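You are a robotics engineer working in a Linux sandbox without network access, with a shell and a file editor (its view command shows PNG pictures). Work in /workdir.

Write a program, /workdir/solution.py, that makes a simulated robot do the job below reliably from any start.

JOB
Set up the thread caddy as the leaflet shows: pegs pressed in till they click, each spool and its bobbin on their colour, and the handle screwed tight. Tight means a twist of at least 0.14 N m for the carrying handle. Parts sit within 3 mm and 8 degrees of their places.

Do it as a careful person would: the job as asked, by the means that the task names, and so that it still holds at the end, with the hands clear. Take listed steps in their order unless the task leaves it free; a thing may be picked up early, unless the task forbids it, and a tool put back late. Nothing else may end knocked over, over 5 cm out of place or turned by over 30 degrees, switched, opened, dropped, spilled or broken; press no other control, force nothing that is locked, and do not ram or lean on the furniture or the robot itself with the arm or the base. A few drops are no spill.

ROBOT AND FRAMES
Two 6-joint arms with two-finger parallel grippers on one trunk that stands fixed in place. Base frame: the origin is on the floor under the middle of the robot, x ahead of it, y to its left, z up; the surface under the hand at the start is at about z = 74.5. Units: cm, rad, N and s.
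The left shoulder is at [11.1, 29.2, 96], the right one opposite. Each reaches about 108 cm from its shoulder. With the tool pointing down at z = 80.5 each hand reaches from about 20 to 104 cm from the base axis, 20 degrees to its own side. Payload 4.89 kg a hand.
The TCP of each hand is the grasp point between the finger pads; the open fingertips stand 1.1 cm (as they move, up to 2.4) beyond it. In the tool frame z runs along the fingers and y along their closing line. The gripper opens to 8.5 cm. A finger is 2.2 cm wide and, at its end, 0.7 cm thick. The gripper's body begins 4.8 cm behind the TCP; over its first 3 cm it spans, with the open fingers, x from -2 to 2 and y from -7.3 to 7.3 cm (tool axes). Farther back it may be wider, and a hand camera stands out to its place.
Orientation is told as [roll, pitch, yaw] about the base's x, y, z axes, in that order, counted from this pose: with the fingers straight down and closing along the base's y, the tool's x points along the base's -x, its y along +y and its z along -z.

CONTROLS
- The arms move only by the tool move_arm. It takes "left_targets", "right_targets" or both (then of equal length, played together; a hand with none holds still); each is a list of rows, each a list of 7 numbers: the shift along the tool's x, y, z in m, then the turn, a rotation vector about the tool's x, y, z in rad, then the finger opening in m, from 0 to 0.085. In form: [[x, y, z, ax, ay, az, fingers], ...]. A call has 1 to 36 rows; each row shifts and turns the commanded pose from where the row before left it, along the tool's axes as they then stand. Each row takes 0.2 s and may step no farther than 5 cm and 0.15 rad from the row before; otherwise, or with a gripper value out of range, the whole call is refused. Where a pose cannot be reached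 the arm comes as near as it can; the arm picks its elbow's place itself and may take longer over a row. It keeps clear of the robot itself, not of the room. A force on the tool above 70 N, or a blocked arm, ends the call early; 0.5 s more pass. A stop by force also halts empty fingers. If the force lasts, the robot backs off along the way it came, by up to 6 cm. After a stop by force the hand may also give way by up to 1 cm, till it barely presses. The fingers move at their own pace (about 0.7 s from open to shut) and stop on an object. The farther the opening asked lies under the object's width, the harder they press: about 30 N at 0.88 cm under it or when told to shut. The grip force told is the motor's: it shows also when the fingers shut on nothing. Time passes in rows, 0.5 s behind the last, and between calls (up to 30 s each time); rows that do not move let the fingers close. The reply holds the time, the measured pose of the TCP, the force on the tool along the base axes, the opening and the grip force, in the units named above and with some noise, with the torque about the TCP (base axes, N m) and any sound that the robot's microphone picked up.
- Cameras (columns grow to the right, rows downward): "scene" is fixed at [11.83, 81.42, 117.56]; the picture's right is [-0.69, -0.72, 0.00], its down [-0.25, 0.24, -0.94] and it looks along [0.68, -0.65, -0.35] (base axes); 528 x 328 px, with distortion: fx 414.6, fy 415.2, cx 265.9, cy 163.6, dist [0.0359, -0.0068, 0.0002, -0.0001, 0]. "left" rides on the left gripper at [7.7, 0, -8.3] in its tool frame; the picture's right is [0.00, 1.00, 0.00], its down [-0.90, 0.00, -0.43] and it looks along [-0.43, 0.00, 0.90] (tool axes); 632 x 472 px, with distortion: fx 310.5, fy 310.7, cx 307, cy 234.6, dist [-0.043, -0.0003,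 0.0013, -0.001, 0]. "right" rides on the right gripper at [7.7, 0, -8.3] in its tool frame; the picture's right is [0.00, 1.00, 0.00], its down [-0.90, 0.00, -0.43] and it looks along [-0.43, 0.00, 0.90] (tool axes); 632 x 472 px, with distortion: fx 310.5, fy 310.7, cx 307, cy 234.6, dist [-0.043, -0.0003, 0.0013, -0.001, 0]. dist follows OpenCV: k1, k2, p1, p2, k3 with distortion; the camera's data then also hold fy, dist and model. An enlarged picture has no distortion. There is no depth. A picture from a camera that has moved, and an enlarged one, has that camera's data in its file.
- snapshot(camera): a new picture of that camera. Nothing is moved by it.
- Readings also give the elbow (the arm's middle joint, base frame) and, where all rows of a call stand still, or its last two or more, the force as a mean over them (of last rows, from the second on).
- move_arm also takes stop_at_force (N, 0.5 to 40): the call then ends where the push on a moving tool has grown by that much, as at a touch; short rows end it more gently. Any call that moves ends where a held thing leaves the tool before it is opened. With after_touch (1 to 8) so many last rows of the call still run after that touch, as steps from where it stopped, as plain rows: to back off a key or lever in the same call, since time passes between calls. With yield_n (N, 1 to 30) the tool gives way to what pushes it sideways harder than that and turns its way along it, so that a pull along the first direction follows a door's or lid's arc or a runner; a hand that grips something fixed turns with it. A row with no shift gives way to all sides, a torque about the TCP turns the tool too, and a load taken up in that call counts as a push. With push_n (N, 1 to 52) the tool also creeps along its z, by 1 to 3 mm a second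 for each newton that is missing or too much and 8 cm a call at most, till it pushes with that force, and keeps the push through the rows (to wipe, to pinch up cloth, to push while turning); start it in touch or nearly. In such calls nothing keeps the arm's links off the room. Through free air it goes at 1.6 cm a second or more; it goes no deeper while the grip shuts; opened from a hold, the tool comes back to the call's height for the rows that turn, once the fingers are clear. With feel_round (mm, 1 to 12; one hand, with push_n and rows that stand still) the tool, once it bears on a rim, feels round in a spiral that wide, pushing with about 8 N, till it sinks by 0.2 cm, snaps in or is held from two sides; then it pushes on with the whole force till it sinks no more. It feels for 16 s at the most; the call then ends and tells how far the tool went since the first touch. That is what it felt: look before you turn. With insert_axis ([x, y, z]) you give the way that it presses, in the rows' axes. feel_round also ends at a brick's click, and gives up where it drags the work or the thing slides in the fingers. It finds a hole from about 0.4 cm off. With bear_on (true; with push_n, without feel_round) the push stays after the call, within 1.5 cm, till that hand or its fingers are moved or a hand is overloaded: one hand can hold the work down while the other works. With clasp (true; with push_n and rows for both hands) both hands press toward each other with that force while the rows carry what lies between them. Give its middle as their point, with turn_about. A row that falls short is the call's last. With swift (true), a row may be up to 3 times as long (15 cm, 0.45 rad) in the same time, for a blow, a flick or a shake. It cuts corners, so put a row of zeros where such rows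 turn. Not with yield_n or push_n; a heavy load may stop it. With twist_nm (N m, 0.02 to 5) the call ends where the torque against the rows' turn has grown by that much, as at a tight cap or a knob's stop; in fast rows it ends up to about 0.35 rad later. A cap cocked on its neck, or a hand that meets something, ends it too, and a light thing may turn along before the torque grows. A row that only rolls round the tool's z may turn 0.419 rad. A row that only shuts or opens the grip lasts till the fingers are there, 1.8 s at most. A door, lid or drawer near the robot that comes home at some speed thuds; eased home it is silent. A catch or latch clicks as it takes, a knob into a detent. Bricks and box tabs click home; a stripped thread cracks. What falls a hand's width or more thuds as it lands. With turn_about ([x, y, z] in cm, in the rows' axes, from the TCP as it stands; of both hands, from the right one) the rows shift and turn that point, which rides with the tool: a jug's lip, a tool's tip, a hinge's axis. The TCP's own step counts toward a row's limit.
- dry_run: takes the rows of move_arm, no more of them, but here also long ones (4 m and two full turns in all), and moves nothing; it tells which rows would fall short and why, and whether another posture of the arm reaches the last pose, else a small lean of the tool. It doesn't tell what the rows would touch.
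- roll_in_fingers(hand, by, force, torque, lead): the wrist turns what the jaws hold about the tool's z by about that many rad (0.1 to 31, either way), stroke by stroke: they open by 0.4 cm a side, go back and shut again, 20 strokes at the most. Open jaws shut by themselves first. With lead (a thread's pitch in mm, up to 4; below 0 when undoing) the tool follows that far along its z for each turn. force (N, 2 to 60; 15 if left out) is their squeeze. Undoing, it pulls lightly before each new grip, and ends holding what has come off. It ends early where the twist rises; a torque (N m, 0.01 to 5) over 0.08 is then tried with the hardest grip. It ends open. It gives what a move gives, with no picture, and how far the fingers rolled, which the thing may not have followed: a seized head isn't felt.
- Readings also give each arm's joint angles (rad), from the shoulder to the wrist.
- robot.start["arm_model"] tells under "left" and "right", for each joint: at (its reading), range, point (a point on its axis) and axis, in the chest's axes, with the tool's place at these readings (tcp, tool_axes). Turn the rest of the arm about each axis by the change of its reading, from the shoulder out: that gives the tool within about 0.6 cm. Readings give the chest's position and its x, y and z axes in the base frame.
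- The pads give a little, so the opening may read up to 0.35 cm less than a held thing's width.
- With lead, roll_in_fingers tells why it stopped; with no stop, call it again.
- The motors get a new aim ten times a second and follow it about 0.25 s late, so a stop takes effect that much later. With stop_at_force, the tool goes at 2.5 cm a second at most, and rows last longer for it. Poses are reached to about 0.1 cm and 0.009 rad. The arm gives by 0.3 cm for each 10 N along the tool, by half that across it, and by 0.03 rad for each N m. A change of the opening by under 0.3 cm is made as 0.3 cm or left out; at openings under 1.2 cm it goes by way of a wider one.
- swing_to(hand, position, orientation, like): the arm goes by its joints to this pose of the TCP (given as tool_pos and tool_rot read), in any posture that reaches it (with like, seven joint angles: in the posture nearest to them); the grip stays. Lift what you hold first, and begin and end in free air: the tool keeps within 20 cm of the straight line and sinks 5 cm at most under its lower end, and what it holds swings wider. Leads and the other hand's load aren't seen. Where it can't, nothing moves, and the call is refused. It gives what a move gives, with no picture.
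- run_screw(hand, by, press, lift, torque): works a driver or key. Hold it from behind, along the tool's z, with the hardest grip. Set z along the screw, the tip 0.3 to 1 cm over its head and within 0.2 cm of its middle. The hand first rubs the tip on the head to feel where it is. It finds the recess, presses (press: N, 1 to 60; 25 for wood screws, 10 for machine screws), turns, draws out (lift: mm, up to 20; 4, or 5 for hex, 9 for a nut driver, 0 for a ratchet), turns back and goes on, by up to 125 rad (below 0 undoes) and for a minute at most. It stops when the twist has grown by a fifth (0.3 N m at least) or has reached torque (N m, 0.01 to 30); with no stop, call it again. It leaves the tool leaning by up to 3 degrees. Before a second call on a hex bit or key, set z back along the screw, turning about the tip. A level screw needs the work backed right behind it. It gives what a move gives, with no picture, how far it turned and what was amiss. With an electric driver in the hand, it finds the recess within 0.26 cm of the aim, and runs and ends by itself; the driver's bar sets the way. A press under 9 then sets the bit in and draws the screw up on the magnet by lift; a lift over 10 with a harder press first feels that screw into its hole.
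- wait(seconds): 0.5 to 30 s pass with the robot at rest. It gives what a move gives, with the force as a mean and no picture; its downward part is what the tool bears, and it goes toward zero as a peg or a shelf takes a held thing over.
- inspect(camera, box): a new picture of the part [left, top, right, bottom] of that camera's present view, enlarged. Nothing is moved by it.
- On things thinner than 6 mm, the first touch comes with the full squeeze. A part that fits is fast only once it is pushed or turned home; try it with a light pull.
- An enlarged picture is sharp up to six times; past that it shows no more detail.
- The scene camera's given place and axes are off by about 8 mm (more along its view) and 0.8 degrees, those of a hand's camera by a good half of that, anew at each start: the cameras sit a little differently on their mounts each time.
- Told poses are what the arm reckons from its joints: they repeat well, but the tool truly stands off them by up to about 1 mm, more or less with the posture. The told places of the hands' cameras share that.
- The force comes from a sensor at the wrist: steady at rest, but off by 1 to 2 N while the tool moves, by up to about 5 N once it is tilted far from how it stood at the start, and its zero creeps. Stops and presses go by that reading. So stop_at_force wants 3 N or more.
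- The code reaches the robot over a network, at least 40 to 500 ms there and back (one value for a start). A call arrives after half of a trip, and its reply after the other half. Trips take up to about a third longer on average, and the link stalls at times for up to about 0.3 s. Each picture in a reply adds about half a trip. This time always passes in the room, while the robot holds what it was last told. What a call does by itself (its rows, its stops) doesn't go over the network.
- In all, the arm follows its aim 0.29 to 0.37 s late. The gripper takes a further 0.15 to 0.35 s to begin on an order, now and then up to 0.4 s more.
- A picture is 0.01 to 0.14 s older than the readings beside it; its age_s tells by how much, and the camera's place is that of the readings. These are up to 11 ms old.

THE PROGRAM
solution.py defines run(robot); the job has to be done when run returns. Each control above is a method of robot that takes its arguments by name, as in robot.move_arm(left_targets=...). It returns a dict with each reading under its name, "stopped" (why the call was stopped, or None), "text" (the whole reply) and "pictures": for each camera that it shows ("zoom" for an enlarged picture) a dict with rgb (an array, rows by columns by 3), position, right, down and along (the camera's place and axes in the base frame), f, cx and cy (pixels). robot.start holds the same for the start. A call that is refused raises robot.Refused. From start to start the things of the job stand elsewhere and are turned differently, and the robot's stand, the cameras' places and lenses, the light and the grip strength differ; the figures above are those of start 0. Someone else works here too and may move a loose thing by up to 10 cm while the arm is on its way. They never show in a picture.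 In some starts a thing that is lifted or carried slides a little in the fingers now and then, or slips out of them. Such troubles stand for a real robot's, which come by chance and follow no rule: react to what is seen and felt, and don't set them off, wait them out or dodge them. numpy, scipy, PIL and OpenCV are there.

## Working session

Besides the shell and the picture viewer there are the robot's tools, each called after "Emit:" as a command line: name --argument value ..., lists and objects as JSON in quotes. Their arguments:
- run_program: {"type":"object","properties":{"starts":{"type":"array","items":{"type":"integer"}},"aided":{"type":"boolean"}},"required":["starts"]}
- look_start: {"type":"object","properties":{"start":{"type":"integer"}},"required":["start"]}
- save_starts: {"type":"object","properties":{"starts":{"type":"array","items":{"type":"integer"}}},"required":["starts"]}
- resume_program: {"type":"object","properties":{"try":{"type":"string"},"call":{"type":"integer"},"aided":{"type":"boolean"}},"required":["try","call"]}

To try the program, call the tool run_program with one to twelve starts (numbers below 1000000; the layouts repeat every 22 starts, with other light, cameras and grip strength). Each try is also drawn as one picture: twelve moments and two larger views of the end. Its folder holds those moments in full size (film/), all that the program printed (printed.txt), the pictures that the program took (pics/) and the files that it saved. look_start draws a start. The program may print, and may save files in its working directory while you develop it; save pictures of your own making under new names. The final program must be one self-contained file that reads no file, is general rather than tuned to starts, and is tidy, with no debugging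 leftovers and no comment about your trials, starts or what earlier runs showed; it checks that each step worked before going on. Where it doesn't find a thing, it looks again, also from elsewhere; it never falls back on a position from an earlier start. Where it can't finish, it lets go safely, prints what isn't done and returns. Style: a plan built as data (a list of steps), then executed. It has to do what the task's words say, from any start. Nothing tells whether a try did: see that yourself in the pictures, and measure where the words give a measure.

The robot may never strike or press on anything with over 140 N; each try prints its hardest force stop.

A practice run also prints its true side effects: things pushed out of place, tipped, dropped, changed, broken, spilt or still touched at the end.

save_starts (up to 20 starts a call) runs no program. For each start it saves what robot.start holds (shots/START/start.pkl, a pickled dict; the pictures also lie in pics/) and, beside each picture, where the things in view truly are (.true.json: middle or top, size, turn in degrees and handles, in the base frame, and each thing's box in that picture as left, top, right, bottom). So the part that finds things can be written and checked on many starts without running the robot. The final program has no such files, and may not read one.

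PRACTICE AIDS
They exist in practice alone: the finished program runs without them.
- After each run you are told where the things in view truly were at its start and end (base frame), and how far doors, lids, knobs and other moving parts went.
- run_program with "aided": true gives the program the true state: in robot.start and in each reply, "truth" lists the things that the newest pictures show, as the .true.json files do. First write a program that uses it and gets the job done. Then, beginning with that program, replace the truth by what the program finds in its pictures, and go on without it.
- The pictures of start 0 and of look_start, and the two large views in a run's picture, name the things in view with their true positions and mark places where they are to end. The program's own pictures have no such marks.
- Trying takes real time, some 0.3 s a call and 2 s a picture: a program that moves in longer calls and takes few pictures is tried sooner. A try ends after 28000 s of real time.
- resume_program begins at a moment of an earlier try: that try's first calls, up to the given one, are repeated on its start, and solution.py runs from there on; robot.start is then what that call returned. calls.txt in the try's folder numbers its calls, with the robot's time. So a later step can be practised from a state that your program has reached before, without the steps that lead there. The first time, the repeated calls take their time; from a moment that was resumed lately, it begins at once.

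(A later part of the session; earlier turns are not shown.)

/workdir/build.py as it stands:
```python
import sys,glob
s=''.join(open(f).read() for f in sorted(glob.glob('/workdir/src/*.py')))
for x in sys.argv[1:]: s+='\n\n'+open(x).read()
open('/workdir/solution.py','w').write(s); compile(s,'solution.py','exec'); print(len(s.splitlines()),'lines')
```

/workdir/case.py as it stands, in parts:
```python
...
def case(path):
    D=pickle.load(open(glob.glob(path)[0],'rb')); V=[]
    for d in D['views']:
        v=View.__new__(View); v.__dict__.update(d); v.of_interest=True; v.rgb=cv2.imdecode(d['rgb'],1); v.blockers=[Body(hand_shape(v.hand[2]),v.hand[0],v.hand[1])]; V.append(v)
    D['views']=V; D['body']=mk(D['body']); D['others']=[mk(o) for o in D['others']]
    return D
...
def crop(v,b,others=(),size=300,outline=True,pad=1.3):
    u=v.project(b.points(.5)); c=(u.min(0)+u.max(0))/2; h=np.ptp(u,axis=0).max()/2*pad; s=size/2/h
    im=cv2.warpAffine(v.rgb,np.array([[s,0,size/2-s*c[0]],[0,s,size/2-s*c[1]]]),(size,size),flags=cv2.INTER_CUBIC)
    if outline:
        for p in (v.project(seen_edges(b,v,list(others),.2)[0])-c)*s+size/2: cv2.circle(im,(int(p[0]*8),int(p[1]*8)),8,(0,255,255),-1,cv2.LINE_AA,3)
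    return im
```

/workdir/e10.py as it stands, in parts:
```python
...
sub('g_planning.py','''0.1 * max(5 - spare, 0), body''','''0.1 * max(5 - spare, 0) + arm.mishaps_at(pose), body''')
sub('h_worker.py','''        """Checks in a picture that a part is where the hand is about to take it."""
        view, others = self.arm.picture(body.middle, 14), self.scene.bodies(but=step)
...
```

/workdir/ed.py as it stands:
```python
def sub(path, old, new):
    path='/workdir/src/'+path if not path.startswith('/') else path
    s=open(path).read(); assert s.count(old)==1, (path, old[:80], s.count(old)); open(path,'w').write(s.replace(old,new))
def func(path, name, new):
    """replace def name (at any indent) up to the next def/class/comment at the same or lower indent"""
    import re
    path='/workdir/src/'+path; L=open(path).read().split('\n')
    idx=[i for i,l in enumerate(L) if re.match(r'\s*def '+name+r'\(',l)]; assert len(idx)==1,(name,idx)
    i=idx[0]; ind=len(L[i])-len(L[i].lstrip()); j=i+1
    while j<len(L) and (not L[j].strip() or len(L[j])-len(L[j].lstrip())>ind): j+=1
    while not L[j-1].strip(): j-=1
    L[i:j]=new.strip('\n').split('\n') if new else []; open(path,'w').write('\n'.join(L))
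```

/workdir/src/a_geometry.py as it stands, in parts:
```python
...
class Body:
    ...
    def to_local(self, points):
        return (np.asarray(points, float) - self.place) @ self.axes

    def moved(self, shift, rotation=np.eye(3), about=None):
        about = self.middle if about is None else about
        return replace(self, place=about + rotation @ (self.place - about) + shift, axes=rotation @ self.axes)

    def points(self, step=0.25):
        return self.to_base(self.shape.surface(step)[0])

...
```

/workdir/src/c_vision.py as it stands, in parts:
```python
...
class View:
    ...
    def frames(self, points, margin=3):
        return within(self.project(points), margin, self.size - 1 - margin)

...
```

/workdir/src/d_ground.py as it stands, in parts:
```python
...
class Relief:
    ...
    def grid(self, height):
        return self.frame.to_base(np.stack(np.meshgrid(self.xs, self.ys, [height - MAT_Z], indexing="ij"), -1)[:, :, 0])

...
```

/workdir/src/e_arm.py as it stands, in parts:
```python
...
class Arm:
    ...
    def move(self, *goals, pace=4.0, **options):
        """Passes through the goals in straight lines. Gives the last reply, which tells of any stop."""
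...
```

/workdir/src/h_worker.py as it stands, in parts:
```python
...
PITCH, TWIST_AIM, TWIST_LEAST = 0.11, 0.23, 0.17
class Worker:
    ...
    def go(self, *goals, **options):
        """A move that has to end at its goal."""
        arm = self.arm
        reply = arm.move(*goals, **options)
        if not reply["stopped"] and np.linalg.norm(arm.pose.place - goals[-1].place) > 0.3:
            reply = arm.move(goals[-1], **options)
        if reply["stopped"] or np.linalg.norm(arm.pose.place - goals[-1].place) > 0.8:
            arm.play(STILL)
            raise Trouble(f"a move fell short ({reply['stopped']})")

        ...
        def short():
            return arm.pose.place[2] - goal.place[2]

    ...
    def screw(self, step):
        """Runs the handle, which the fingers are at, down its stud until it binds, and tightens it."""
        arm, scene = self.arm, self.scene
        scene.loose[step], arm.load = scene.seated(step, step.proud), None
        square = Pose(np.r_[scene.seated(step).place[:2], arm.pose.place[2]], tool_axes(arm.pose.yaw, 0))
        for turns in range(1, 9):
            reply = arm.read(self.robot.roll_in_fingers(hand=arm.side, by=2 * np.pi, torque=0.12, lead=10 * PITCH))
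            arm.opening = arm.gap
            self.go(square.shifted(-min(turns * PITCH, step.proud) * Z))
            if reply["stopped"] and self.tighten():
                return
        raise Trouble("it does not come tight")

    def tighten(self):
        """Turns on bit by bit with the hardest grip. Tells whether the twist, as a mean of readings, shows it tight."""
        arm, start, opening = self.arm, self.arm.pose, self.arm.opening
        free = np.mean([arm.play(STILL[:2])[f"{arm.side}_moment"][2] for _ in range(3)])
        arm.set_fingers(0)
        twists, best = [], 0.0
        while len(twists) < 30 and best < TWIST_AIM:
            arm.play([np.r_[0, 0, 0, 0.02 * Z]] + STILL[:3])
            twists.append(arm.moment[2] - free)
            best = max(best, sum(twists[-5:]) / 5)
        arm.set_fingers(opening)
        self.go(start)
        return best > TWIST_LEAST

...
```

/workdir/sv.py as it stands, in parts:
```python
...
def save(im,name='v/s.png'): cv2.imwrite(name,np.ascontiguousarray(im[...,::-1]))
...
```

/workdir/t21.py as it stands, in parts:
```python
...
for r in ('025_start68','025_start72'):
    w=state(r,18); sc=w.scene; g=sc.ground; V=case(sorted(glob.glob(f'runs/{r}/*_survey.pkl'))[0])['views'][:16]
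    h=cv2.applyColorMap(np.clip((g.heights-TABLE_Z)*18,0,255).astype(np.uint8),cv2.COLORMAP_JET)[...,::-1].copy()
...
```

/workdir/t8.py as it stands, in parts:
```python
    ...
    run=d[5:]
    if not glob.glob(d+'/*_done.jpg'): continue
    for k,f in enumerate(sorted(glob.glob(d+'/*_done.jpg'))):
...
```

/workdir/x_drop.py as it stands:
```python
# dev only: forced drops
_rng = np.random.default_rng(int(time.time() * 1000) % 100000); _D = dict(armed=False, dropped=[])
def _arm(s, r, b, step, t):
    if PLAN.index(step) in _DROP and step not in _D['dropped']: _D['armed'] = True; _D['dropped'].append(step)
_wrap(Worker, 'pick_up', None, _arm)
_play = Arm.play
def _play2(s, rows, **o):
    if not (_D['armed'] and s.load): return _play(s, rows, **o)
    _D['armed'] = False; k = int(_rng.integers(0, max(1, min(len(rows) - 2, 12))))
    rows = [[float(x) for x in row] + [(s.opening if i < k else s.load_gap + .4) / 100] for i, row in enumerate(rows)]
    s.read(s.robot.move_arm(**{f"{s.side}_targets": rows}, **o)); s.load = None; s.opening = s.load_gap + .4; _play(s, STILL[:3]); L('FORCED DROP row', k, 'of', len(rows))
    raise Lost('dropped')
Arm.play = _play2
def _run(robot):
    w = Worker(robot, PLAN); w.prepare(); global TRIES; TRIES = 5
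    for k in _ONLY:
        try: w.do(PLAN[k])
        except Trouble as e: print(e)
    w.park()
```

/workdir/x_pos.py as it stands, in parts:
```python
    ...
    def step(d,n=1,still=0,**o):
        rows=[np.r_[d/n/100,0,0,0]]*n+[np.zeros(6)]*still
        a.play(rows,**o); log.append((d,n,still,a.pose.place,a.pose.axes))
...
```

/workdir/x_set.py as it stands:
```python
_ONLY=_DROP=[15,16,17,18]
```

Emit:
run_program --starts '[80,81,82,83,84,85,90,92]'

```text
start 80: the program ran to its end; ended at 1132 s after 559 calls; force stops 0; side effects: none; picture: runs/027_start80/film.png
truly, at the start (base frame, cm): red spool middle [83.7, 15.5, 77.4], turned 97.0 degrees; red bobbin middle [61.4, -42.1, 75.8], turned 47.0 degrees; yellow spool middle [73.6, 31.0, 77.4], turned 78.0 degrees; yellow bobbin middle [54.7, -51.3, 75.5], turned -159.0 degrees; green spool middle [82.6, 25.9, 77.4], turned -121.0 degrees; green bobbin middle [73.3, -42.3, 75.8], turned 144.0 degrees; blue spool middle [64.9, 14.8, 77.4], turned -13.0 degrees; blue bobbin middle [71.3, -49.8, 75.8], turned -102.0 degrees; purple spool middle [63.4, 7.7, 77.4], turned -62.0 degrees; purple bobbin middle [88.3, -31.8, 75.8], turned 133.0 degrees; pincushion middle [90.4, 23.6, 77.2], turned 144.0 degrees; thimble middle [75.8, -35.6, 76.4], turned -48.0 degrees; tape measure middle [81.8, -49.7, 76.3], turned 151.0 degrees; spool peg middle [66.7, -1.5, 79.4], turned -97.0 degrees; spool peg middle [66.2, -6.0, 79.4], turned -97.0 degrees; spool peg middle [65.6, -10.4, 79.4], turned -97.0 degrees
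truly, at the end (base frame, cm): red spool middle [86.2, -1.2, 81.2], turned 68.0 degrees; red bobbin middle [86.1, -1.3, 84.0], turned 77.0 degrees; yellow spool middle [85.5, -7.0, 81.2], turned 48.0 degrees; yellow bobbin middle [85.5, -7.1, 84.0], turned -150.0 degrees; green spool middle [84.9, -12.8, 81.2], turned -75.0 degrees; green bobbin middle [84.8, -12.8, 84.0], turned 168.0 degrees; blue spool middle [84.2, -18.6, 81.2], turned 31.0 degrees; blue bobbin middle [84.1, -18.6, 84.0], turned -88.0 degrees; purple spool middle [83.4, -24.3, 81.2], turned -19.0 degrees; purple bobbin middle [83.3, -24.4, 84.0], turned 148.0 degrees; pincushion middle [77.8, -1.3, 79.2], turned 128.0 degrees; thimble middle [76.0, -16.3, 78.4], turned -2.0 degrees; tape measure middle [75.1, -22.7, 78.3], turned 179.0 degrees; spool peg middle [86.2, -1.3, 81.5], turned -157.0 degrees; spool peg middle [85.5, -7.0, 81.5], turned -143.0 degrees; spool peg middle [84.8, -12.8, 81.5], turned -142.0 degrees
The caddy is set up.
done 19 real 4012 cpu 70

start 81: the program ran to its end; ended at 1262 s after 542 calls; force stops 0; side effects: none; picture: runs/027_start81/film.png
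truly, at the start (base frame, cm): red spool middle [69.5, 20.2, 77.4], turned 35.0 degrees; red bobbin middle [63.3, -25.1, 75.8], turned 96.0 degrees; yellow spool middle [68.5, 29.0, 77.4], turned -6.0 degrees; yellow bobbin middle [64.9, -15.4, 75.8], turned 27.0 degrees; green spool middle [87.8, 25.1, 77.4], turned 98.0 degrees; green bobbin middle [72.0, -39.9, 75.8], turned 35.0 degrees; blue spool middle [65.8, 11.2, 77.4], turned -81.0 degrees; blue bobbin middle [66.4, -42.0, 75.8], turned -88.0 degrees; purple spool middle [76.6, 38.1, 77.4], turned 147.0 degrees; purple bobbin middle [86.5, -20.6, 75.8], turned -107.0 degrees; pincushion middle [91.1, 33.7, 77.2], turned 48.0 degrees; thimble middle [74.2, -21.7, 76.4], turned 70.0 degrees; tape measure middle [84.2, -33.4, 76.3], turned -38.0 degrees; spool peg middle [69.1, 9.3, 79.4], turned -98.0 degrees; spool peg middle [68.5, 4.8, 79.4], turned -98.0 degrees; spool peg middle [67.9, 0.4, 79.4], turned -98.0 degrees
truly, at the end (base frame, cm): red spool middle [88.6, 9.3, 81.2], turned -10.0 degrees; red bobbin middle [88.5, 9.4, 84.0], turned 91.0 degrees; yellow spool middle [87.7, 3.6, 81.2], turned -51.0 degrees; yellow bobbin middle [87.7, 3.7, 84.0], turned 100.0 degrees; green spool middle [87.0, -2.2, 81.2], turned 61.0 degrees; green bobbin middle [86.9, -2.2, 84.0], turned 65.0 degrees; blue spool middle [86.2, -7.9, 81.2], turned -29.0 degrees; blue bobbin middle [86.1, -7.9, 84.0], turned -74.0 degrees; purple spool middle [85.4, -13.5, 81.2], turned 104.0 degrees; purple bobbin middle [85.4, -13.6, 84.0], turned 177.0 degrees; pincushion middle [80.0, 9.4, 79.2], turned -42.0 degrees; thimble middle [78.1, -5.6, 78.4], turned 98.0 degrees; tape measure middle [77.2, -11.9, 78.3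], turned -8.0 degrees; spool peg middle [88.6, 9.3, 81.5], turned -53.0 degrees; spool peg middle [87.8, 3.6, 81.5], turned -53.0 degrees; spool peg middle [87.0, -2.1, 81.5], turned -128.0 degrees
The caddy is set up.
done 19 real 4480 cpu 72

start 82: the program ran to its end; ended at 1257 s after 604 calls; force stops 0; side effects: none; picture: runs/027_start82/film.png
truly, at the start (base frame, cm): red spool middle [66.9, 57.7, 76.0], turned -4.0 degrees; red bobbin middle [61.2, -23.3, 75.8], turned 45.0 degrees; yellow spool middle [54.9, 57.0, 76.0], turned 8.0 degrees; yellow bobbin middle [69.2, -24.5, 75.8], turned -138.0 degrees; green spool middle [51.8, 25.8, 77.4], turned -114.0 degrees; green bobbin middle [54.2, -22.3, 75.8], turned -108.0 degrees; blue spool middle [56.2, 33.0, 77.4], turned 130.0 degrees; blue bobbin middle [49.8, -16.2, 75.5], turned 20.0 degrees; purple spool middle [66.9, 35.5, 77.4], turned -178.0 degrees; purple bobbin middle [80.4, -0.7, 75.8], turned 102.0 degrees; pincushion middle [79.2, 52.0, 77.2], turned 44.0 degrees; thimble middle [76.0, -11.7, 76.4], turned -143.0 degrees; tape measure middle [81.3, -22.0, 76.3], turned 152.0 degrees; spool peg middle [54.5, 20.1, 79.4], turned -89.0 degrees; spool peg middle [54.7, 15.6, 79.4], turned -89.0 degrees; spool peg middle [54.8, 11.1, 79.4], turned -89.0 degrees
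truly, at the end (base frame, cm): red spool middle [73.9, 23.3, 81.2], turned 173.0 degrees; red bobbin middle [73.8, 23.2, 84.0], turned 45.0 degrees; yellow spool middle [74.0, 17.5, 81.2], turned -97.0 degrees; yellow bobbin middle [73.9, 17.4, 84.0], turned -93.0 degrees; green spool middle [74.1, 11.7, 81.2], turned -156.0 degrees; green bobbin middle [74.1, 11.7, 84.0], turned -82.0 degrees; blue spool middle [74.3, 5.9, 81.2], turned 84.0 degrees; blue bobbin middle [74.2, 5.8, 84.0], turned 54.0 degrees; purple spool middle [74.5, 0.1, 81.2], turned 137.0 degrees; purple bobbin middle [74.5, 0.1, 84.0], turned 118.0 degrees; pincushion middle [65.5, 21.9, 79.2], turned 30.0 degrees; thimble middle [66.0, 6.8, 78.4], turned -143.0 degrees; tape measure middle [66.0, 0.5, 78.3], turned -177.0 degrees; spool peg middle [73.8, 23.3, 81.5], turned -18.0 degrees; spool peg middle [73.9, 17.5, 81.5], turned -73.0 degrees; spool peg middle [74.1, 11.7, 81.5], turned -44.0 degrees
The peg of the blue hole: it has slipped out of the fingers.
The peg of the blue hole: a move fell short (stopped in row 1 (left hand): the held thing left the tool; the commanded pose is now the measured one).
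The caddy is set up.
done 19 real 4357 cpu 110

start 83: the program ran to its end; ended at 1370 s after 552 calls; force stops 0; side effects: none; picture: runs/027_start83/film.png
truly, at the start (base frame, cm): red spool middle [61.2, 29.0, 77.4], turned 39.0 degrees; red bobbin middle [63.9, -1.7, 75.8], turned 8.0 degrees; yellow spool middle [54.7, 37.7, 77.4], turned 111.0 degrees; yellow bobbin middle [85.7, -31.5, 75.8], turned -65.0 degrees; green spool middle [58.8, 21.9, 77.4], turned -157.0 degrees; green bobbin middle [64.4, -14.8, 75.1], turned -89.0 degrees; blue spool middle [70.9, 29.8, 77.4], turned 162.0 degrees; blue bobbin middle [71.2, -0.5, 75.8], turned -138.0 degrees; purple spool middle [70.2, 49.4, 77.4], turned 11.0 degrees; purple bobbin middle [90.7, -13.9, 75.8], turned -134.0 degrees; pincushion middle [80.7, 30.0, 77.2], turned -156.0 degrees; thimble middle [94.9, -4.7, 76.4], turned -76.0 degrees; tape measure middle [98.5, -19.3, 76.3], turned 50.0 degrees; spool peg middle [64.0, 14.5, 79.4], turned -77.0 degrees; spool peg middle [65.1, 10.1, 79.4], turned -77.0 degrees; spool peg middle [66.1, 5.7, 79.4], turned -77.0 degrees
truly, at the end (base frame, cm): red spool middle [82.3, 21.5, 81.2], turned -10.0 degrees; red bobbin middle [82.2, 21.4, 84.0], turned -15.0 degrees; yellow spool middle [83.6, 15.8, 81.2], turned 67.0 degrees; yellow bobbin middle [83.5, 15.8, 84.0], turned -78.0 degrees; green spool middle [84.8, 10.2, 81.2], turned 159.0 degrees; green bobbin middle [84.9, 10.1, 84.0], turned -120.0 degrees; blue spool middle [86.2, 4.4, 81.2], turned 126.0 degrees; blue bobbin middle [86.2, 4.4, 84.0], turned -175.0 degrees; purple spool middle [87.5, -1.1, 81.2], turned -34.0 degrees; purple bobbin middle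 [87.5, -1.3, 84.0], turned -119.0 degrees; pincushion middle [74.3, 18.4, 79.2], turned -82.0 degrees; thimble middle [77.8, 3.7, 78.4], turned -16.0 degrees; tape measure middle [79.2, -2.5, 78.3], turned 50.0 degrees; spool peg middle [82.2, 21.4, 81.6], turned -2.0 degrees; spool peg middle [83.6, 15.8, 81.5], turned -31.0 degrees; spool peg middle [84.9, 10.1, 81.5], turned -32.0 degrees
The caddy is set up.
done 19 real 4497 cpu 76

start 84: the program ran to its end; ended at 1157 s after 586 calls; force stops 0; side effects: none; picture: runs/027_start84/film.png
truly, at the start (base frame, cm): red spool middle [62.4, 29.7, 77.4], turned -164.0 degrees; red bobbin middle [58.6, -34.8, 75.8], turned 53.0 degrees; yellow spool middle [62.6, 39.3, 76.7], turned -121.0 degrees; yellow bobbin middle [47.7, -20.1, 75.8], turned -115.0 degrees; green spool middle [49.6, 24.1, 77.4], turned -29.0 degrees; green bobbin middle [42.6, -44.9, 75.8], turned 99.0 degrees; blue spool middle [46.9, 16.8, 77.4], turned 51.0 degrees; blue bobbin middle [60.6, -44.9, 75.8], turned -44.0 degrees; purple spool middle [67.8, 21.7, 77.4], turned -15.0 degrees; purple bobbin middle [67.9, -30.3, 75.8], turned -18.0 degrees; pincushion middle [76.0, 19.4, 77.2], turned 178.0 degrees; thimble middle [74.7, -25.6, 76.4], turned 170.0 degrees; tape measure middle [71.7, -43.1, 76.3], turned 127.0 degrees; spool peg middle [49.9, 2.8, 79.4], turned -94.0 degrees; spool peg middle [49.6, -1.7, 79.4], turned -94.0 degrees; spool peg middle [49.3, -6.2, 79.4], turned -94.0 degrees
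truly, at the end (base frame, cm): red spool middle [69.2, 4.0, 81.2], turned 154.0 degrees; red bobbin middle [69.3, 4.0, 84.0], turned 84.0 degrees; yellow spool middle [68.9, -1.8, 81.2], turned -161.0 degrees; yellow bobbin middle [68.9, -1.7, 84.0], turned -176.0 degrees; green spool middle [68.4, -7.5, 81.2], turned -72.0 degrees; green bobbin middle [68.5, -7.5, 84.0], turned 123.0 degrees; blue spool middle [68.1, -13.3, 81.2], turned 6.0 degrees; blue bobbin middle [68.0, -13.4, 84.0], turned -28.0 degrees; purple spool middle [67.7, -19.0, 81.2], turned -61.0 degrees; purple bobbin middle [67.7, -19.2, 84.0], turned -10.0 degrees; pincushion middle [60.8, 3.5, 79.2], turned -150.0 degrees; thimble middle [59.9, -11.6, 78.4], turned 124.0 degrees; tape measure middle [59.3, -17.9, 78.3], turned 127.0 degrees; spool peg middle [69.3, 4.0, 81.5], turned 12.0 degrees; spool peg middle [68.9, -1.8, 81.5], turned -50.0 degrees; spool peg middle [68.5, -7.5, 81.5], turned -49.0 degrees
The pincushion: it has been moved.
The caddy is set up.
done 19 real 3659 cpu 110

start 85: the program ran to its end; ended at 1278 s after 602 calls; force stops 0; side effects: none; picture: runs/027_start85/film.png
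truly, at the start (base frame, cm): red spool middle [71.8, 46.7, 77.4], turned 176.0 degrees; red bobbin middle [60.9, -4.2, 75.8], turned -50.0 degrees; yellow spool middle [70.8, 41.5, 77.4], turned 19.0 degrees; yellow bobbin middle [76.3, -29.2, 75.8], turned -18.0 degrees; green spool middle [74.7, 35.1, 77.4], turned 6.0 degrees; green bobbin middle [60.8, -12.5, 75.4], turned 34.0 degrees; blue spool middle [58.1, 36.8, 77.4], turned 95.0 degrees; blue bobbin middle [69.0, -33.5, 75.8], turned 150.0 degrees; purple spool middle [67.7, 54.9, 76.0], turned 23.0 degrees; purple bobbin middle [89.5, -11.3, 75.8], turned 177.0 degrees; pincushion middle [78.0, 51.2, 77.2], turned 162.0 degrees; thimble middle [79.4, -13.3, 76.4], turned -148.0 degrees; tape measure middle [89.3, -28.3, 76.3], turned 148.0 degrees; spool peg middle [62.4, 16.4, 79.4], turned -81.0 degrees; spool peg middle [63.0, 11.9, 79.4], turned -81.0 degrees; spool peg middle [63.7, 7.5, 79.4], turned -81.0 degrees
truly, at the end (base frame, cm): red spool middle [81.0, 22.0, 81.2], turned 31.0 degrees; red bobbin middle [80.9, 21.9, 84.0], turned -65.0 degrees; yellow spool middle [81.9, 16.2, 81.2], turned -26.0 degrees; yellow bobbin middle [81.8, 16.2, 84.0], turned -27.0 degrees; green spool middle [82.7, 10.5, 81.2], turned -40.0 degrees; green bobbin middle [82.7, 10.5, 84.0], turned 16.0 degrees; blue spool middle [83.6, 4.7, 81.2], turned 50.0 degrees; blue bobbin middle [83.6, 4.7, 84.0], turned 165.0 degrees; purple spool middle [84.6, -1.0, 81.2], turned -104.0 degrees; purple bobbin middle [84.5, -1.1, 84.0], turned -169.0 degrees; pincushion middle [72.9, 19.6, 79.2], turned 147.0 degrees; thimble middle [75.2, 4.7, 78.4], turned -149.0 degrees; tape measure middle [76.1, -1.7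, 78.3], turned 148.0 degrees; spool peg middle [81.0, 21.9, 81.5], turned -6.0 degrees; spool peg middle [81.9, 16.2, 81.6], turned -37.0 degrees; spool peg middle [82.8, 10.5, 81.5], turned -37.0 degrees
The red spool: it has been moved.
The caddy is set up.
done 19 real 4011 cpu 89

start 90: the program ran to its end; ended at 1399 s after 645 calls; force stops 0; side effects: none; picture: runs/027_start90/film.png
truly, at the start (base frame, cm): red spool middle [44.3, 28.1, 77.4], turned -172.0 degrees; red bobbin middle [62.7, -27.4, 75.8], turned 100.0 degrees; yellow spool middle [47.7, 43.0, 77.4], turned -144.0 degrees; yellow bobbin middle [49.3, -32.5, 75.8], turned 1.0 degrees; green spool middle [62.3, 44.7, 77.4], turned 3.0 degrees; green bobbin middle [55.8, -36.8, 75.8], turned 105.0 degrees; blue spool middle [46.2, 6.5, 77.4], turned 150.0 degrees; blue bobbin middle [62.8, -36.8, 75.8], turned 129.0 degrees; purple spool middle [49.9, 30.9, 77.4], turned -129.0 degrees; purple bobbin middle [57.1, -14.3, 75.8], turned 4.0 degrees; pincushion middle [72.3, 26.7, 77.2], turned 48.0 degrees; thimble middle [73.3, -17.2, 76.4], turned 48.0 degrees; tape measure middle [72.8, -32.0, 76.3], turned -14.0 degrees; spool peg middle [49.8, 11.8, 79.4], turned -87.0 degrees; spool peg middle [50.0, 7.3, 79.4], turned -87.0 degrees; spool peg middle [50.2, 2.9, 79.4], turned -87.0 degrees
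truly, at the end (base frame, cm): red spool middle [69.0, 15.2, 81.2], turned -128.0 degrees; red bobbin middle [68.9, 15.3, 84.0], turned 140.0 degrees; yellow spool middle [69.3, 9.6, 81.2], turned 170.0 degrees; green spool middle [69.6, 3.7, 81.2], turned -35.0 degrees; blue spool middle [69.7, -1.9, 81.2], turned 115.0 degrees; blue bobbin middle [69.7, -2.1, 84.0], turned 145.0 degrees; purple spool middle [70.1, -7.7, 81.2], turned -178.0 degrees; purple bobbin middle [70.0, -7.8, 84.0], turned 64.0 degrees; pincushion middle [60.6, 13.8, 79.2], turned 33.0 degrees; thimble middle [61.4, -1.3, 78.4], turned 48.0 degrees; tape measure middle [61.7, -7.6, 78.3], turned 16.0 degrees; spool peg middle [69.0, 15.3, 81.5], turned -147.0 degrees; spool peg middle [69.2, 9.5, 81.5], turned -87.0 degrees; spool peg middle [69.5, 3.7, 81.5], turned -132.0 degrees; spool peg middle [69.8, -2.0, 81.5], turned -132.0 degrees; spool peg middle [70.1, -7.8, 81.5], turned -132.0 degrees
The purple spool: it has been moved.
The yellow bobbin: it has slipped out of the fingers.
The caddy is set up.
done 19 real 4769 cpu 302

start 92: the program ran to its end; ended at 1517 s after 748 calls; force stops 0; side effects: none; picture: runs/027_start92/film.png
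truly, at the start (base frame, cm): red spool middle [46.7, 29.8, 77.4], turned -174.0 degrees; red bobbin middle [56.5, 0.4, 75.8], turned 26.0 degrees; yellow spool middle [50.0, 40.4, 77.4], turned -89.0 degrees; yellow bobbin middle [53.6, -17.0, 75.6], turned -24.0 degrees; green spool middle [46.4, 23.0, 77.4], turned -147.0 degrees; green bobbin middle [60.7, -26.2, 75.8], turned -12.0 degrees; blue spool middle [58.8, 36.7, 77.4], turned -9.0 degrees; blue bobbin middle [65.0, -18.9, 75.8], turned -2.0 degrees; purple spool middle [53.7, 54.0, 77.4], turned -156.0 degrees; pincushion middle [67.2, 55.8, 77.2], turned 42.0 degrees; thimble middle [68.0, -1.5, 76.4], turned -56.0 degrees; tape measure middle [77.9, -8.7, 76.3], turned 70.0 degrees; spool peg middle [49.8, 24.3, 79.4], turned -77.0 degrees; spool peg middle [50.8, 19.9, 79.4], turned -77.0 degrees; spool peg middle [51.8, 15.5, 79.4], turned -77.0 degrees; spool peg middle [52.8, 11.1, 79.4], turned -77.0 degrees
truly, at the end (base frame, cm): red spool middle [68.0, 31.1, 81.2], turned -129.0 degrees; red bobbin middle [67.9, 31.2, 84.0], turned 75.0 degrees; yellow spool middle [69.3, 25.5, 81.2], turned -135.0 degrees; yellow bobbin middle [69.3, 25.5, 84.0], turned -25.0 degrees; green spool middle [70.5, 19.8, 81.2], turned 171.0 degrees; green bobbin middle [70.6, 19.8, 84.0], turned 66.0 degrees; blue spool middle [72.0, 14.2, 81.2], turned -54.0 degrees; blue bobbin middle [71.9, 14.2, 84.0], turned 50.0 degrees; purple spool middle [73.1, 8.6, 81.2], turned -99.0 degrees; purple bobbin middle [73.1, 8.5, 84.0], turned 176.0 degrees; pincushion middle [60.1, 28.1, 79.2], turned -10.0 degrees; thimble middle [63.5, 13.4, 78.4], turned -87.0 degrees; tape measure middle [64.9, 7.2, 78.3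], turned 101.0 degrees; spool peg middle [68.0, 31.1, 81.5], turned -122.0 degrees; spool peg middle [69.3, 25.5, 81.5], turned -33.0 degrees; spool peg middle [70.6, 19.8, 81.5], turned -32.0 degrees
The purple spool: it has slipped out of the fingers.
The red bobbin: it has slipped out of the fingers.
The pincushion: it has slipped out of the fingers.
The handle: it has slipped out of the fingers.
The handle: it has slipped out of the fingers.
The caddy is set up.
done 19 real 4477 cpu 136
```

```bash
cd /workdir && ls runs/027_start90/film; grep -h "TROUBLE\|read" runs/027_start90/log.txt | cut -c1-220; cat > fin.py <<'E'
"""final survey crops of the caddy"""
from case import *
ims=[]
for d in [d for a in sys.argv[1:] for d in sorted(glob.glob('runs/'+a))]:
    D=case(sorted(glob.glob(d+'/*_survey.pkl'))[-1]); c=D['body']; v=max(D['views'],key=lambda v:v.frames(c.points(.5)+3*Z).mean())
    im=crop(v,c.moved(3*Z),size=480,outline=False,pad=1.1)[70:410][::-1,::-1].copy(); cv2.putText(im,d[5:],(5,20),0,.6,(255,255,0),2); ims.append(im)
save(grid(ims,4))
E
python fin.py '027*'
```

```text
00_0s.png
01_40s.png
02_94s.png
03_160s.png
04_227s.png
05_316s.png
06_439s.png
07_609s.png
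08_831s.png
09_1030s.png
10_1226s.png
11_1399s.png
68s read 16 pics 18s  
534s TROUBLE in still_there call 267 it has been moved
563s read 16 pics 6s  purple spool e0.83 at[-15.6  33.    2.2] 
686s TROUBLE in go call 347 it has slipped out of the fingers
713s read 16 pics 9s  yellow bobbin e0.63 at[-18.3 -28.4   1. ] 
1392s read 16 pics 1s  
```

View /workdir/v/s.png

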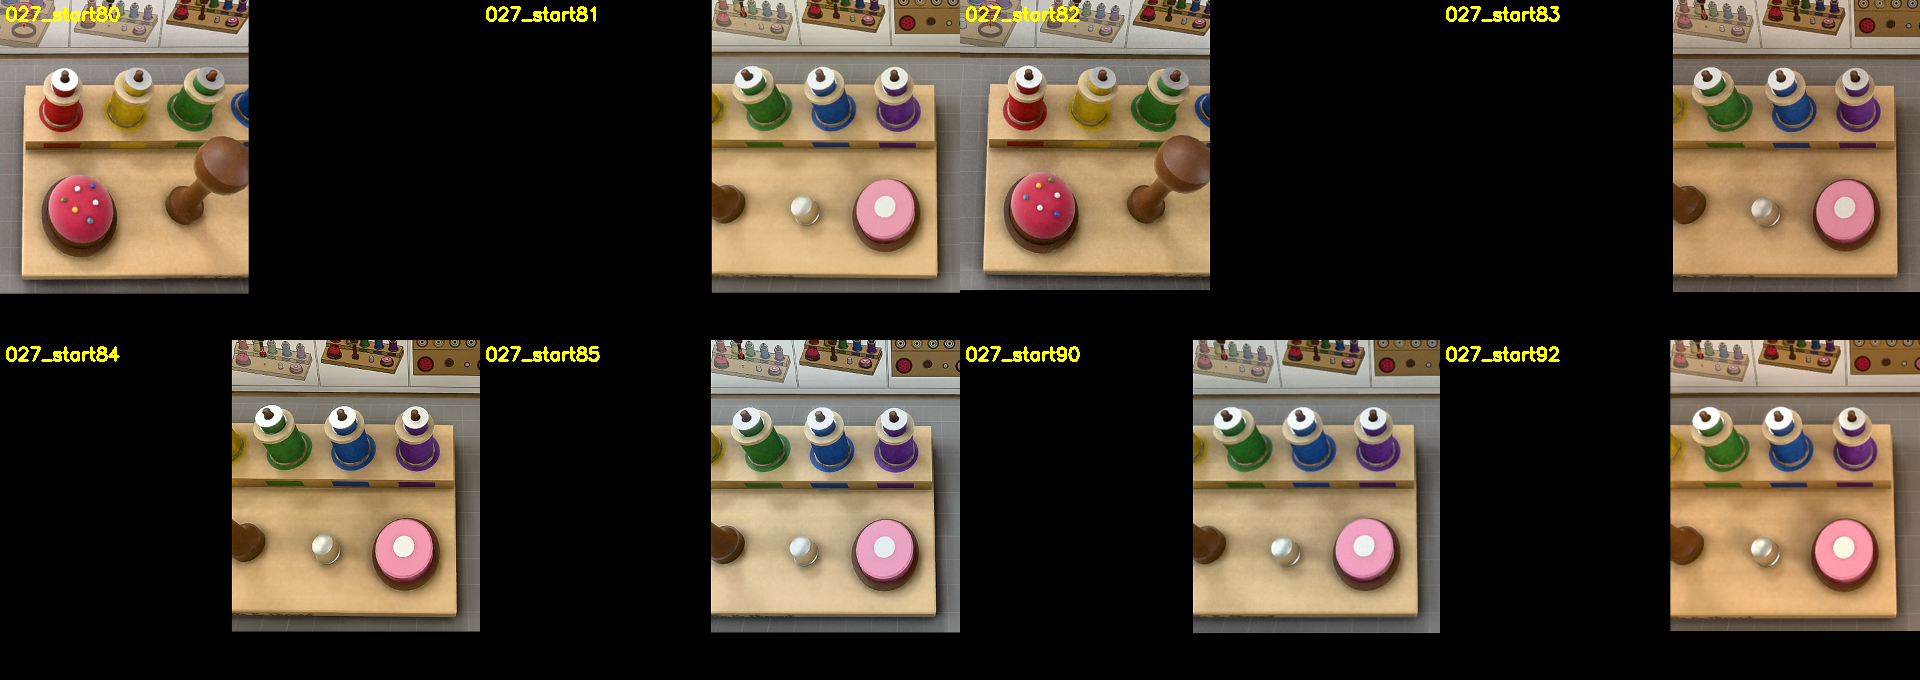

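```bash
cd /workdir && cat > fin.py <<'E'
"""final survey crops of the caddy, both halves"""
from case import *
ims=[]
for d in [d for a in sys.argv[1:] for d in sorted(glob.glob('runs/'+a))]:
    D=case(sorted(glob.glob(d+'/*_survey.pkl'))[-1]); c=D['body']; P=c.points(.5); y=c.to_local(P)[:,1]
    a,b=[crop(max(D['views'],key=lambda v:v.frames(P[s*y>-3]+3*Z).mean()),c.moved(3*Z),size=440,outline=False,pad=1.1)[100:370][::-1,::-1] for s in (1,-1)]
    im=np.hstack([a[:,:220],b[:,220:]]); cv2.putText(im,d[5:],(5,20),0,.6,(255,255,0),2); ims.append(im)
save(grid(ims,min(4,len(ims))))
E
python fin.py '027*'; grep "== handle" -A60 runs/027_start90/log.txt | grep -A30 "seated" | cut -c1-220; grep -c snap runs/027*/log.txt
```

```text
1194s  seated, off [-0.05  0.06  0.41]
1226s    call 590 roll {'hand': 'left', 'by': 6.283185307179586, 'torque': 0.12, 'lead': 1.1} z 87.57 F [-0.4  0.1 -0.2] Mz 0.05 gap 4.89  fingers rolled: 6.283 / strokes: 4
1258s    call 592 roll {'hand': 'left', 'by': 6.283185307179586, 'torque': 0.12, 'lead': 1.1} z 87.36 F [-0.6 -0.3 -0.5] Mz 0.05 gap 4.89  fingers rolled: 6.283 / strokes: 4
1291s    call 594 roll {'hand': 'left', 'by': 6.283185307179586, 'torque': 0.12, 'lead': 1.1} z 87.27 F [-0.2  0.  -0.5] Mz 0.03 gap 4.89  fingers rolled: 6.283 / strokes: 4
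1332s    call 596 roll {'hand': 'left', 'by': 6.283185307179586, 'torque': 0.12, 'lead': 1.1} z 87.26 F [-0.3 -0.1 -0.9] Mz 0.05 gap 4.89 the twist at the wrist rose to the torque asked for fingers rolled: 5.777 / stroke
1366s  done 
1392s  caddy [0.05 0.   0.  ] yaw 0.001 sup 0.77
1392s read 16 pics 1s  
1399s {'move': 3521, 'snap': 16, 'insp': 205, 'roll': 712} rss 463
runs/027_start80/log.txt:6
runs/027_start81/log.txt:6
runs/027_start82/log.txt:6
runs/027_start83/log.txt:6
runs/027_start84/log.txt:6
runs/027_start85/log.txt:6
runs/027_start90/log.txt:6
runs/027_start92/log.txt:6
```

View /workdir/v/s.png

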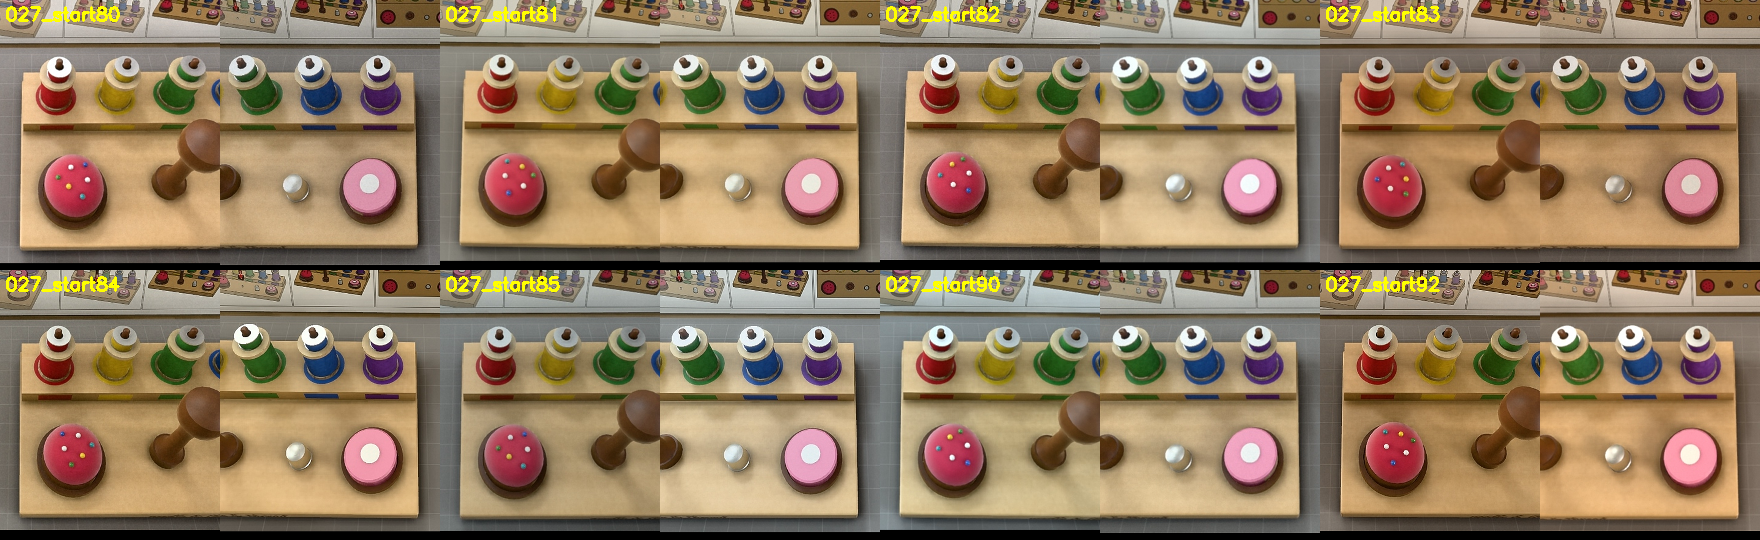

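```bash
cd /workdir; grep "== peg of the blue" -A32 runs/027_start82/log.txt | cut -c1-230; for d in runs/027* runs/025_start{66,72,75,77,79}; do a=$(grep "twist at the wrist" $d/log.txt | awk '{print $3}' | tr '\n' ' '); b=$(ls $d/*_done.jpg | tail -1 | sed 's/.*\///;s/_done.jpg//'); echo "$d stop at $a done $b"; done; tail -3 runs/027_start90/calls.txt | cut -c1-200
```

```text
234s == peg of the blue hole call 125 real 704
240s  look l moved [-0.05 -0.05  0.03]  e 0.94
240s  pick l[0.1 h0.0 p0.1/0.0 q0.0/0.0] lean 0.00 grip 4.1,1.9 at [-19.3  -4.5   4.3] ax [-0.  0.  1.] z 80.20
243s  there e 0.94 [ 0.05 -0.01  0.01]
247s  there e 0.94 [ 0.01 -0.    0.  ]
250s TROUBLE in go call 135 it has slipped out of the fingers
251s    call 136 move {} z 87.97 F [-0.9  0.7  0.2] Mz -0.01 gap 0.0 stopped in row 1 (left hand): the held thing left the tool; the commanded pose is now the measured one 
253s TROUBLE in go call 137 a move fell short (stopped in row 1 (left hand): the held thing left the tool; the commanded pose is now the measured one)
280s  caddy [0.03 0.07 0.  ] yaw -0.002 sup 0.72
280s read 16 pics 11s  peg of the blue hole e0.74 at[-22.8  -6.4   0.3] 
316s  look l moved [-0.04 -0.07  0.03]  e 0.87
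316s  pick l[14.3 h5.0 p4.2/1.0 q5.2/0.6] lean 0.63 grip 7.0,0.14 at [-22.8  -6.5   0.3] ax [-0.33 -0.94 -0.01] z 77.59
326s  there e 0.93 [ 0.03 -0.   -0.02]
333s    call 172 move {'stop_a': 3.5} z 77.51 F [-0.2  2.4  0.7] Mz -0.04 gap 2.03 TOUCH 
335s  there e 0.85 [ 0.   -0.02 -0.02]
343s  load 179 shift(tool) [-0.06 -0.    0.02] turn [0.006, -0.011] sup 0.83 
343s  caddy [-0.   -0.08  0.  ] yaw 0.003 sup 0.97
345s  load 181 shift(tool) [-0.01  0.01 -0.01] turn [0.001, 0.004] sup 0.78 
345s  caddy [-0.03  0.01  0.  ] yaw 0.000 sup 0.98
350s    call 183 move {'stop_a': 7} z 86.41 F [0.9 0.9 2.6] Mz -0.12 gap 0.57 TOUCH 
351s  seated, off [-0.12  0.07  0.49]
362s    call 189 move {'stop_a': 5} z 88.25 F [-0.3  0.9  0.2] Mz 0.0 gap 0.0 TOUCH 
364s    call 190 move {'push_n': 20} z 87.69 F [-0.8  1.  20.4] Mz 0.01 gap 0.0  heard: snap
366s == peg of the purple hole call 192 real 1064
372s  look l moved [-0.02 -0.    0.05]  e 0.94
372s  pick l[0.0 h0.0 p0.0/0.0 q0.0/0.0] lean 0.00 grip 4.1,1.9 at [-19.3  -8.9   4.3] ax [-0. -0.  1.] z 80.22
377s  there e 0.94 [ 0.03  0.01 -0.02]
380s  there e 0.95 [ 0.02 -0.01 -0.03]
386s  load 204 shift(tool) [0.08 0.03 0.01] turn [0.009, 0.002] sup 0.41 
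386s  caddy [-0.01  0.03 -0.  ] yaw -0.002 sup 0.94
390s  load 206 shift(tool) [-0.04 -0.02 -0.  ] turn [-0.001, 0.002] sup 0.53 
390s  caddy [-0.02 -0.03  0.  ] yaw -0.000 sup 0.92
394s    call 208 move {'stop_a': 7} z 82.99 F [ 0.6 -0.8 -4.1] Mz 0.01 gap 0.6 TOUCH 
runs/027_start80 stop at 513  done 0533
runs/027_start81 stop at 490  done 0516
runs/027_start82 stop at 562  done 0578
runs/027_start83 stop at 508  done 0526
runs/027_start84 stop at 538  done 0560
runs/027_start85 stop at 558  done 0576
runs/027_start90 stop at 596  done 0619
runs/027_start92 stop at 699  done 0722
runs/025_start66 stop at 535  done 0554
runs/025_start72 stop at 496  done 0514
runs/025_start75 stop at 561  done 0580
runs/025_start77 stop at 560  done 0581
runs/025_start79 stop at 553  done 0570
643 1391.8 s inspect
644 1392.0 s inspect
645 1398.8 s move_arm
```

```bash
cd /workdir && cp -r src src_bak3 && python - <<'E'
from ed import *
sub('h_worker.py','''        """A move that has to end at its goal."""
        arm = self.arm
        reply = arm.move(*goals, **options)
        if not reply["stopped"] and np.linalg.norm(arm.pose.place - goals[-1].place) > 0.3:
''','''        """A move that has to end at its goal. Word of a slip may come late and cut the next move short."""
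        arm = self.arm
        reply = arm.move(*goals, **options)
        if "left the tool" in (reply["stopped"] or "") and not arm.load and len(goals) == 1:
            reply = arm.move(*goals, **options)
        if not reply["stopped"] and np.linalg.norm(arm.pose.place - goals[-1].place) > 0.3:
''')
sub('h_worker.py','''            if reply["stopped"] and self.tighten():
                return
''','''            twist = self.tighten() if reply["stopped"] else 0.0
            if twist > TWIST_LEAST:
                print(f"The {step.name} is tight: it bore {twist:.2f} N m.")
                return
''')
sub('h_worker.py','''Tells whether the twist, as a mean of readings, shows it tight."""''','''Gives the twist that was reached, as a mean of readings."""''')
sub('h_worker.py','return best > TWIST_LEAST','return best')
sub('/workdir/x_drop.py','max(1, min(len(rows) - 2, 12))','max(1, len(rows) - 2)')
E
echo '_ONLY=list(range(15)); _DROP=[2,4,6,7,9,10,12,13]' > x_set.py; python build.py x_log.py x_drop.py x_set.py
```

```text
2217 lines
```

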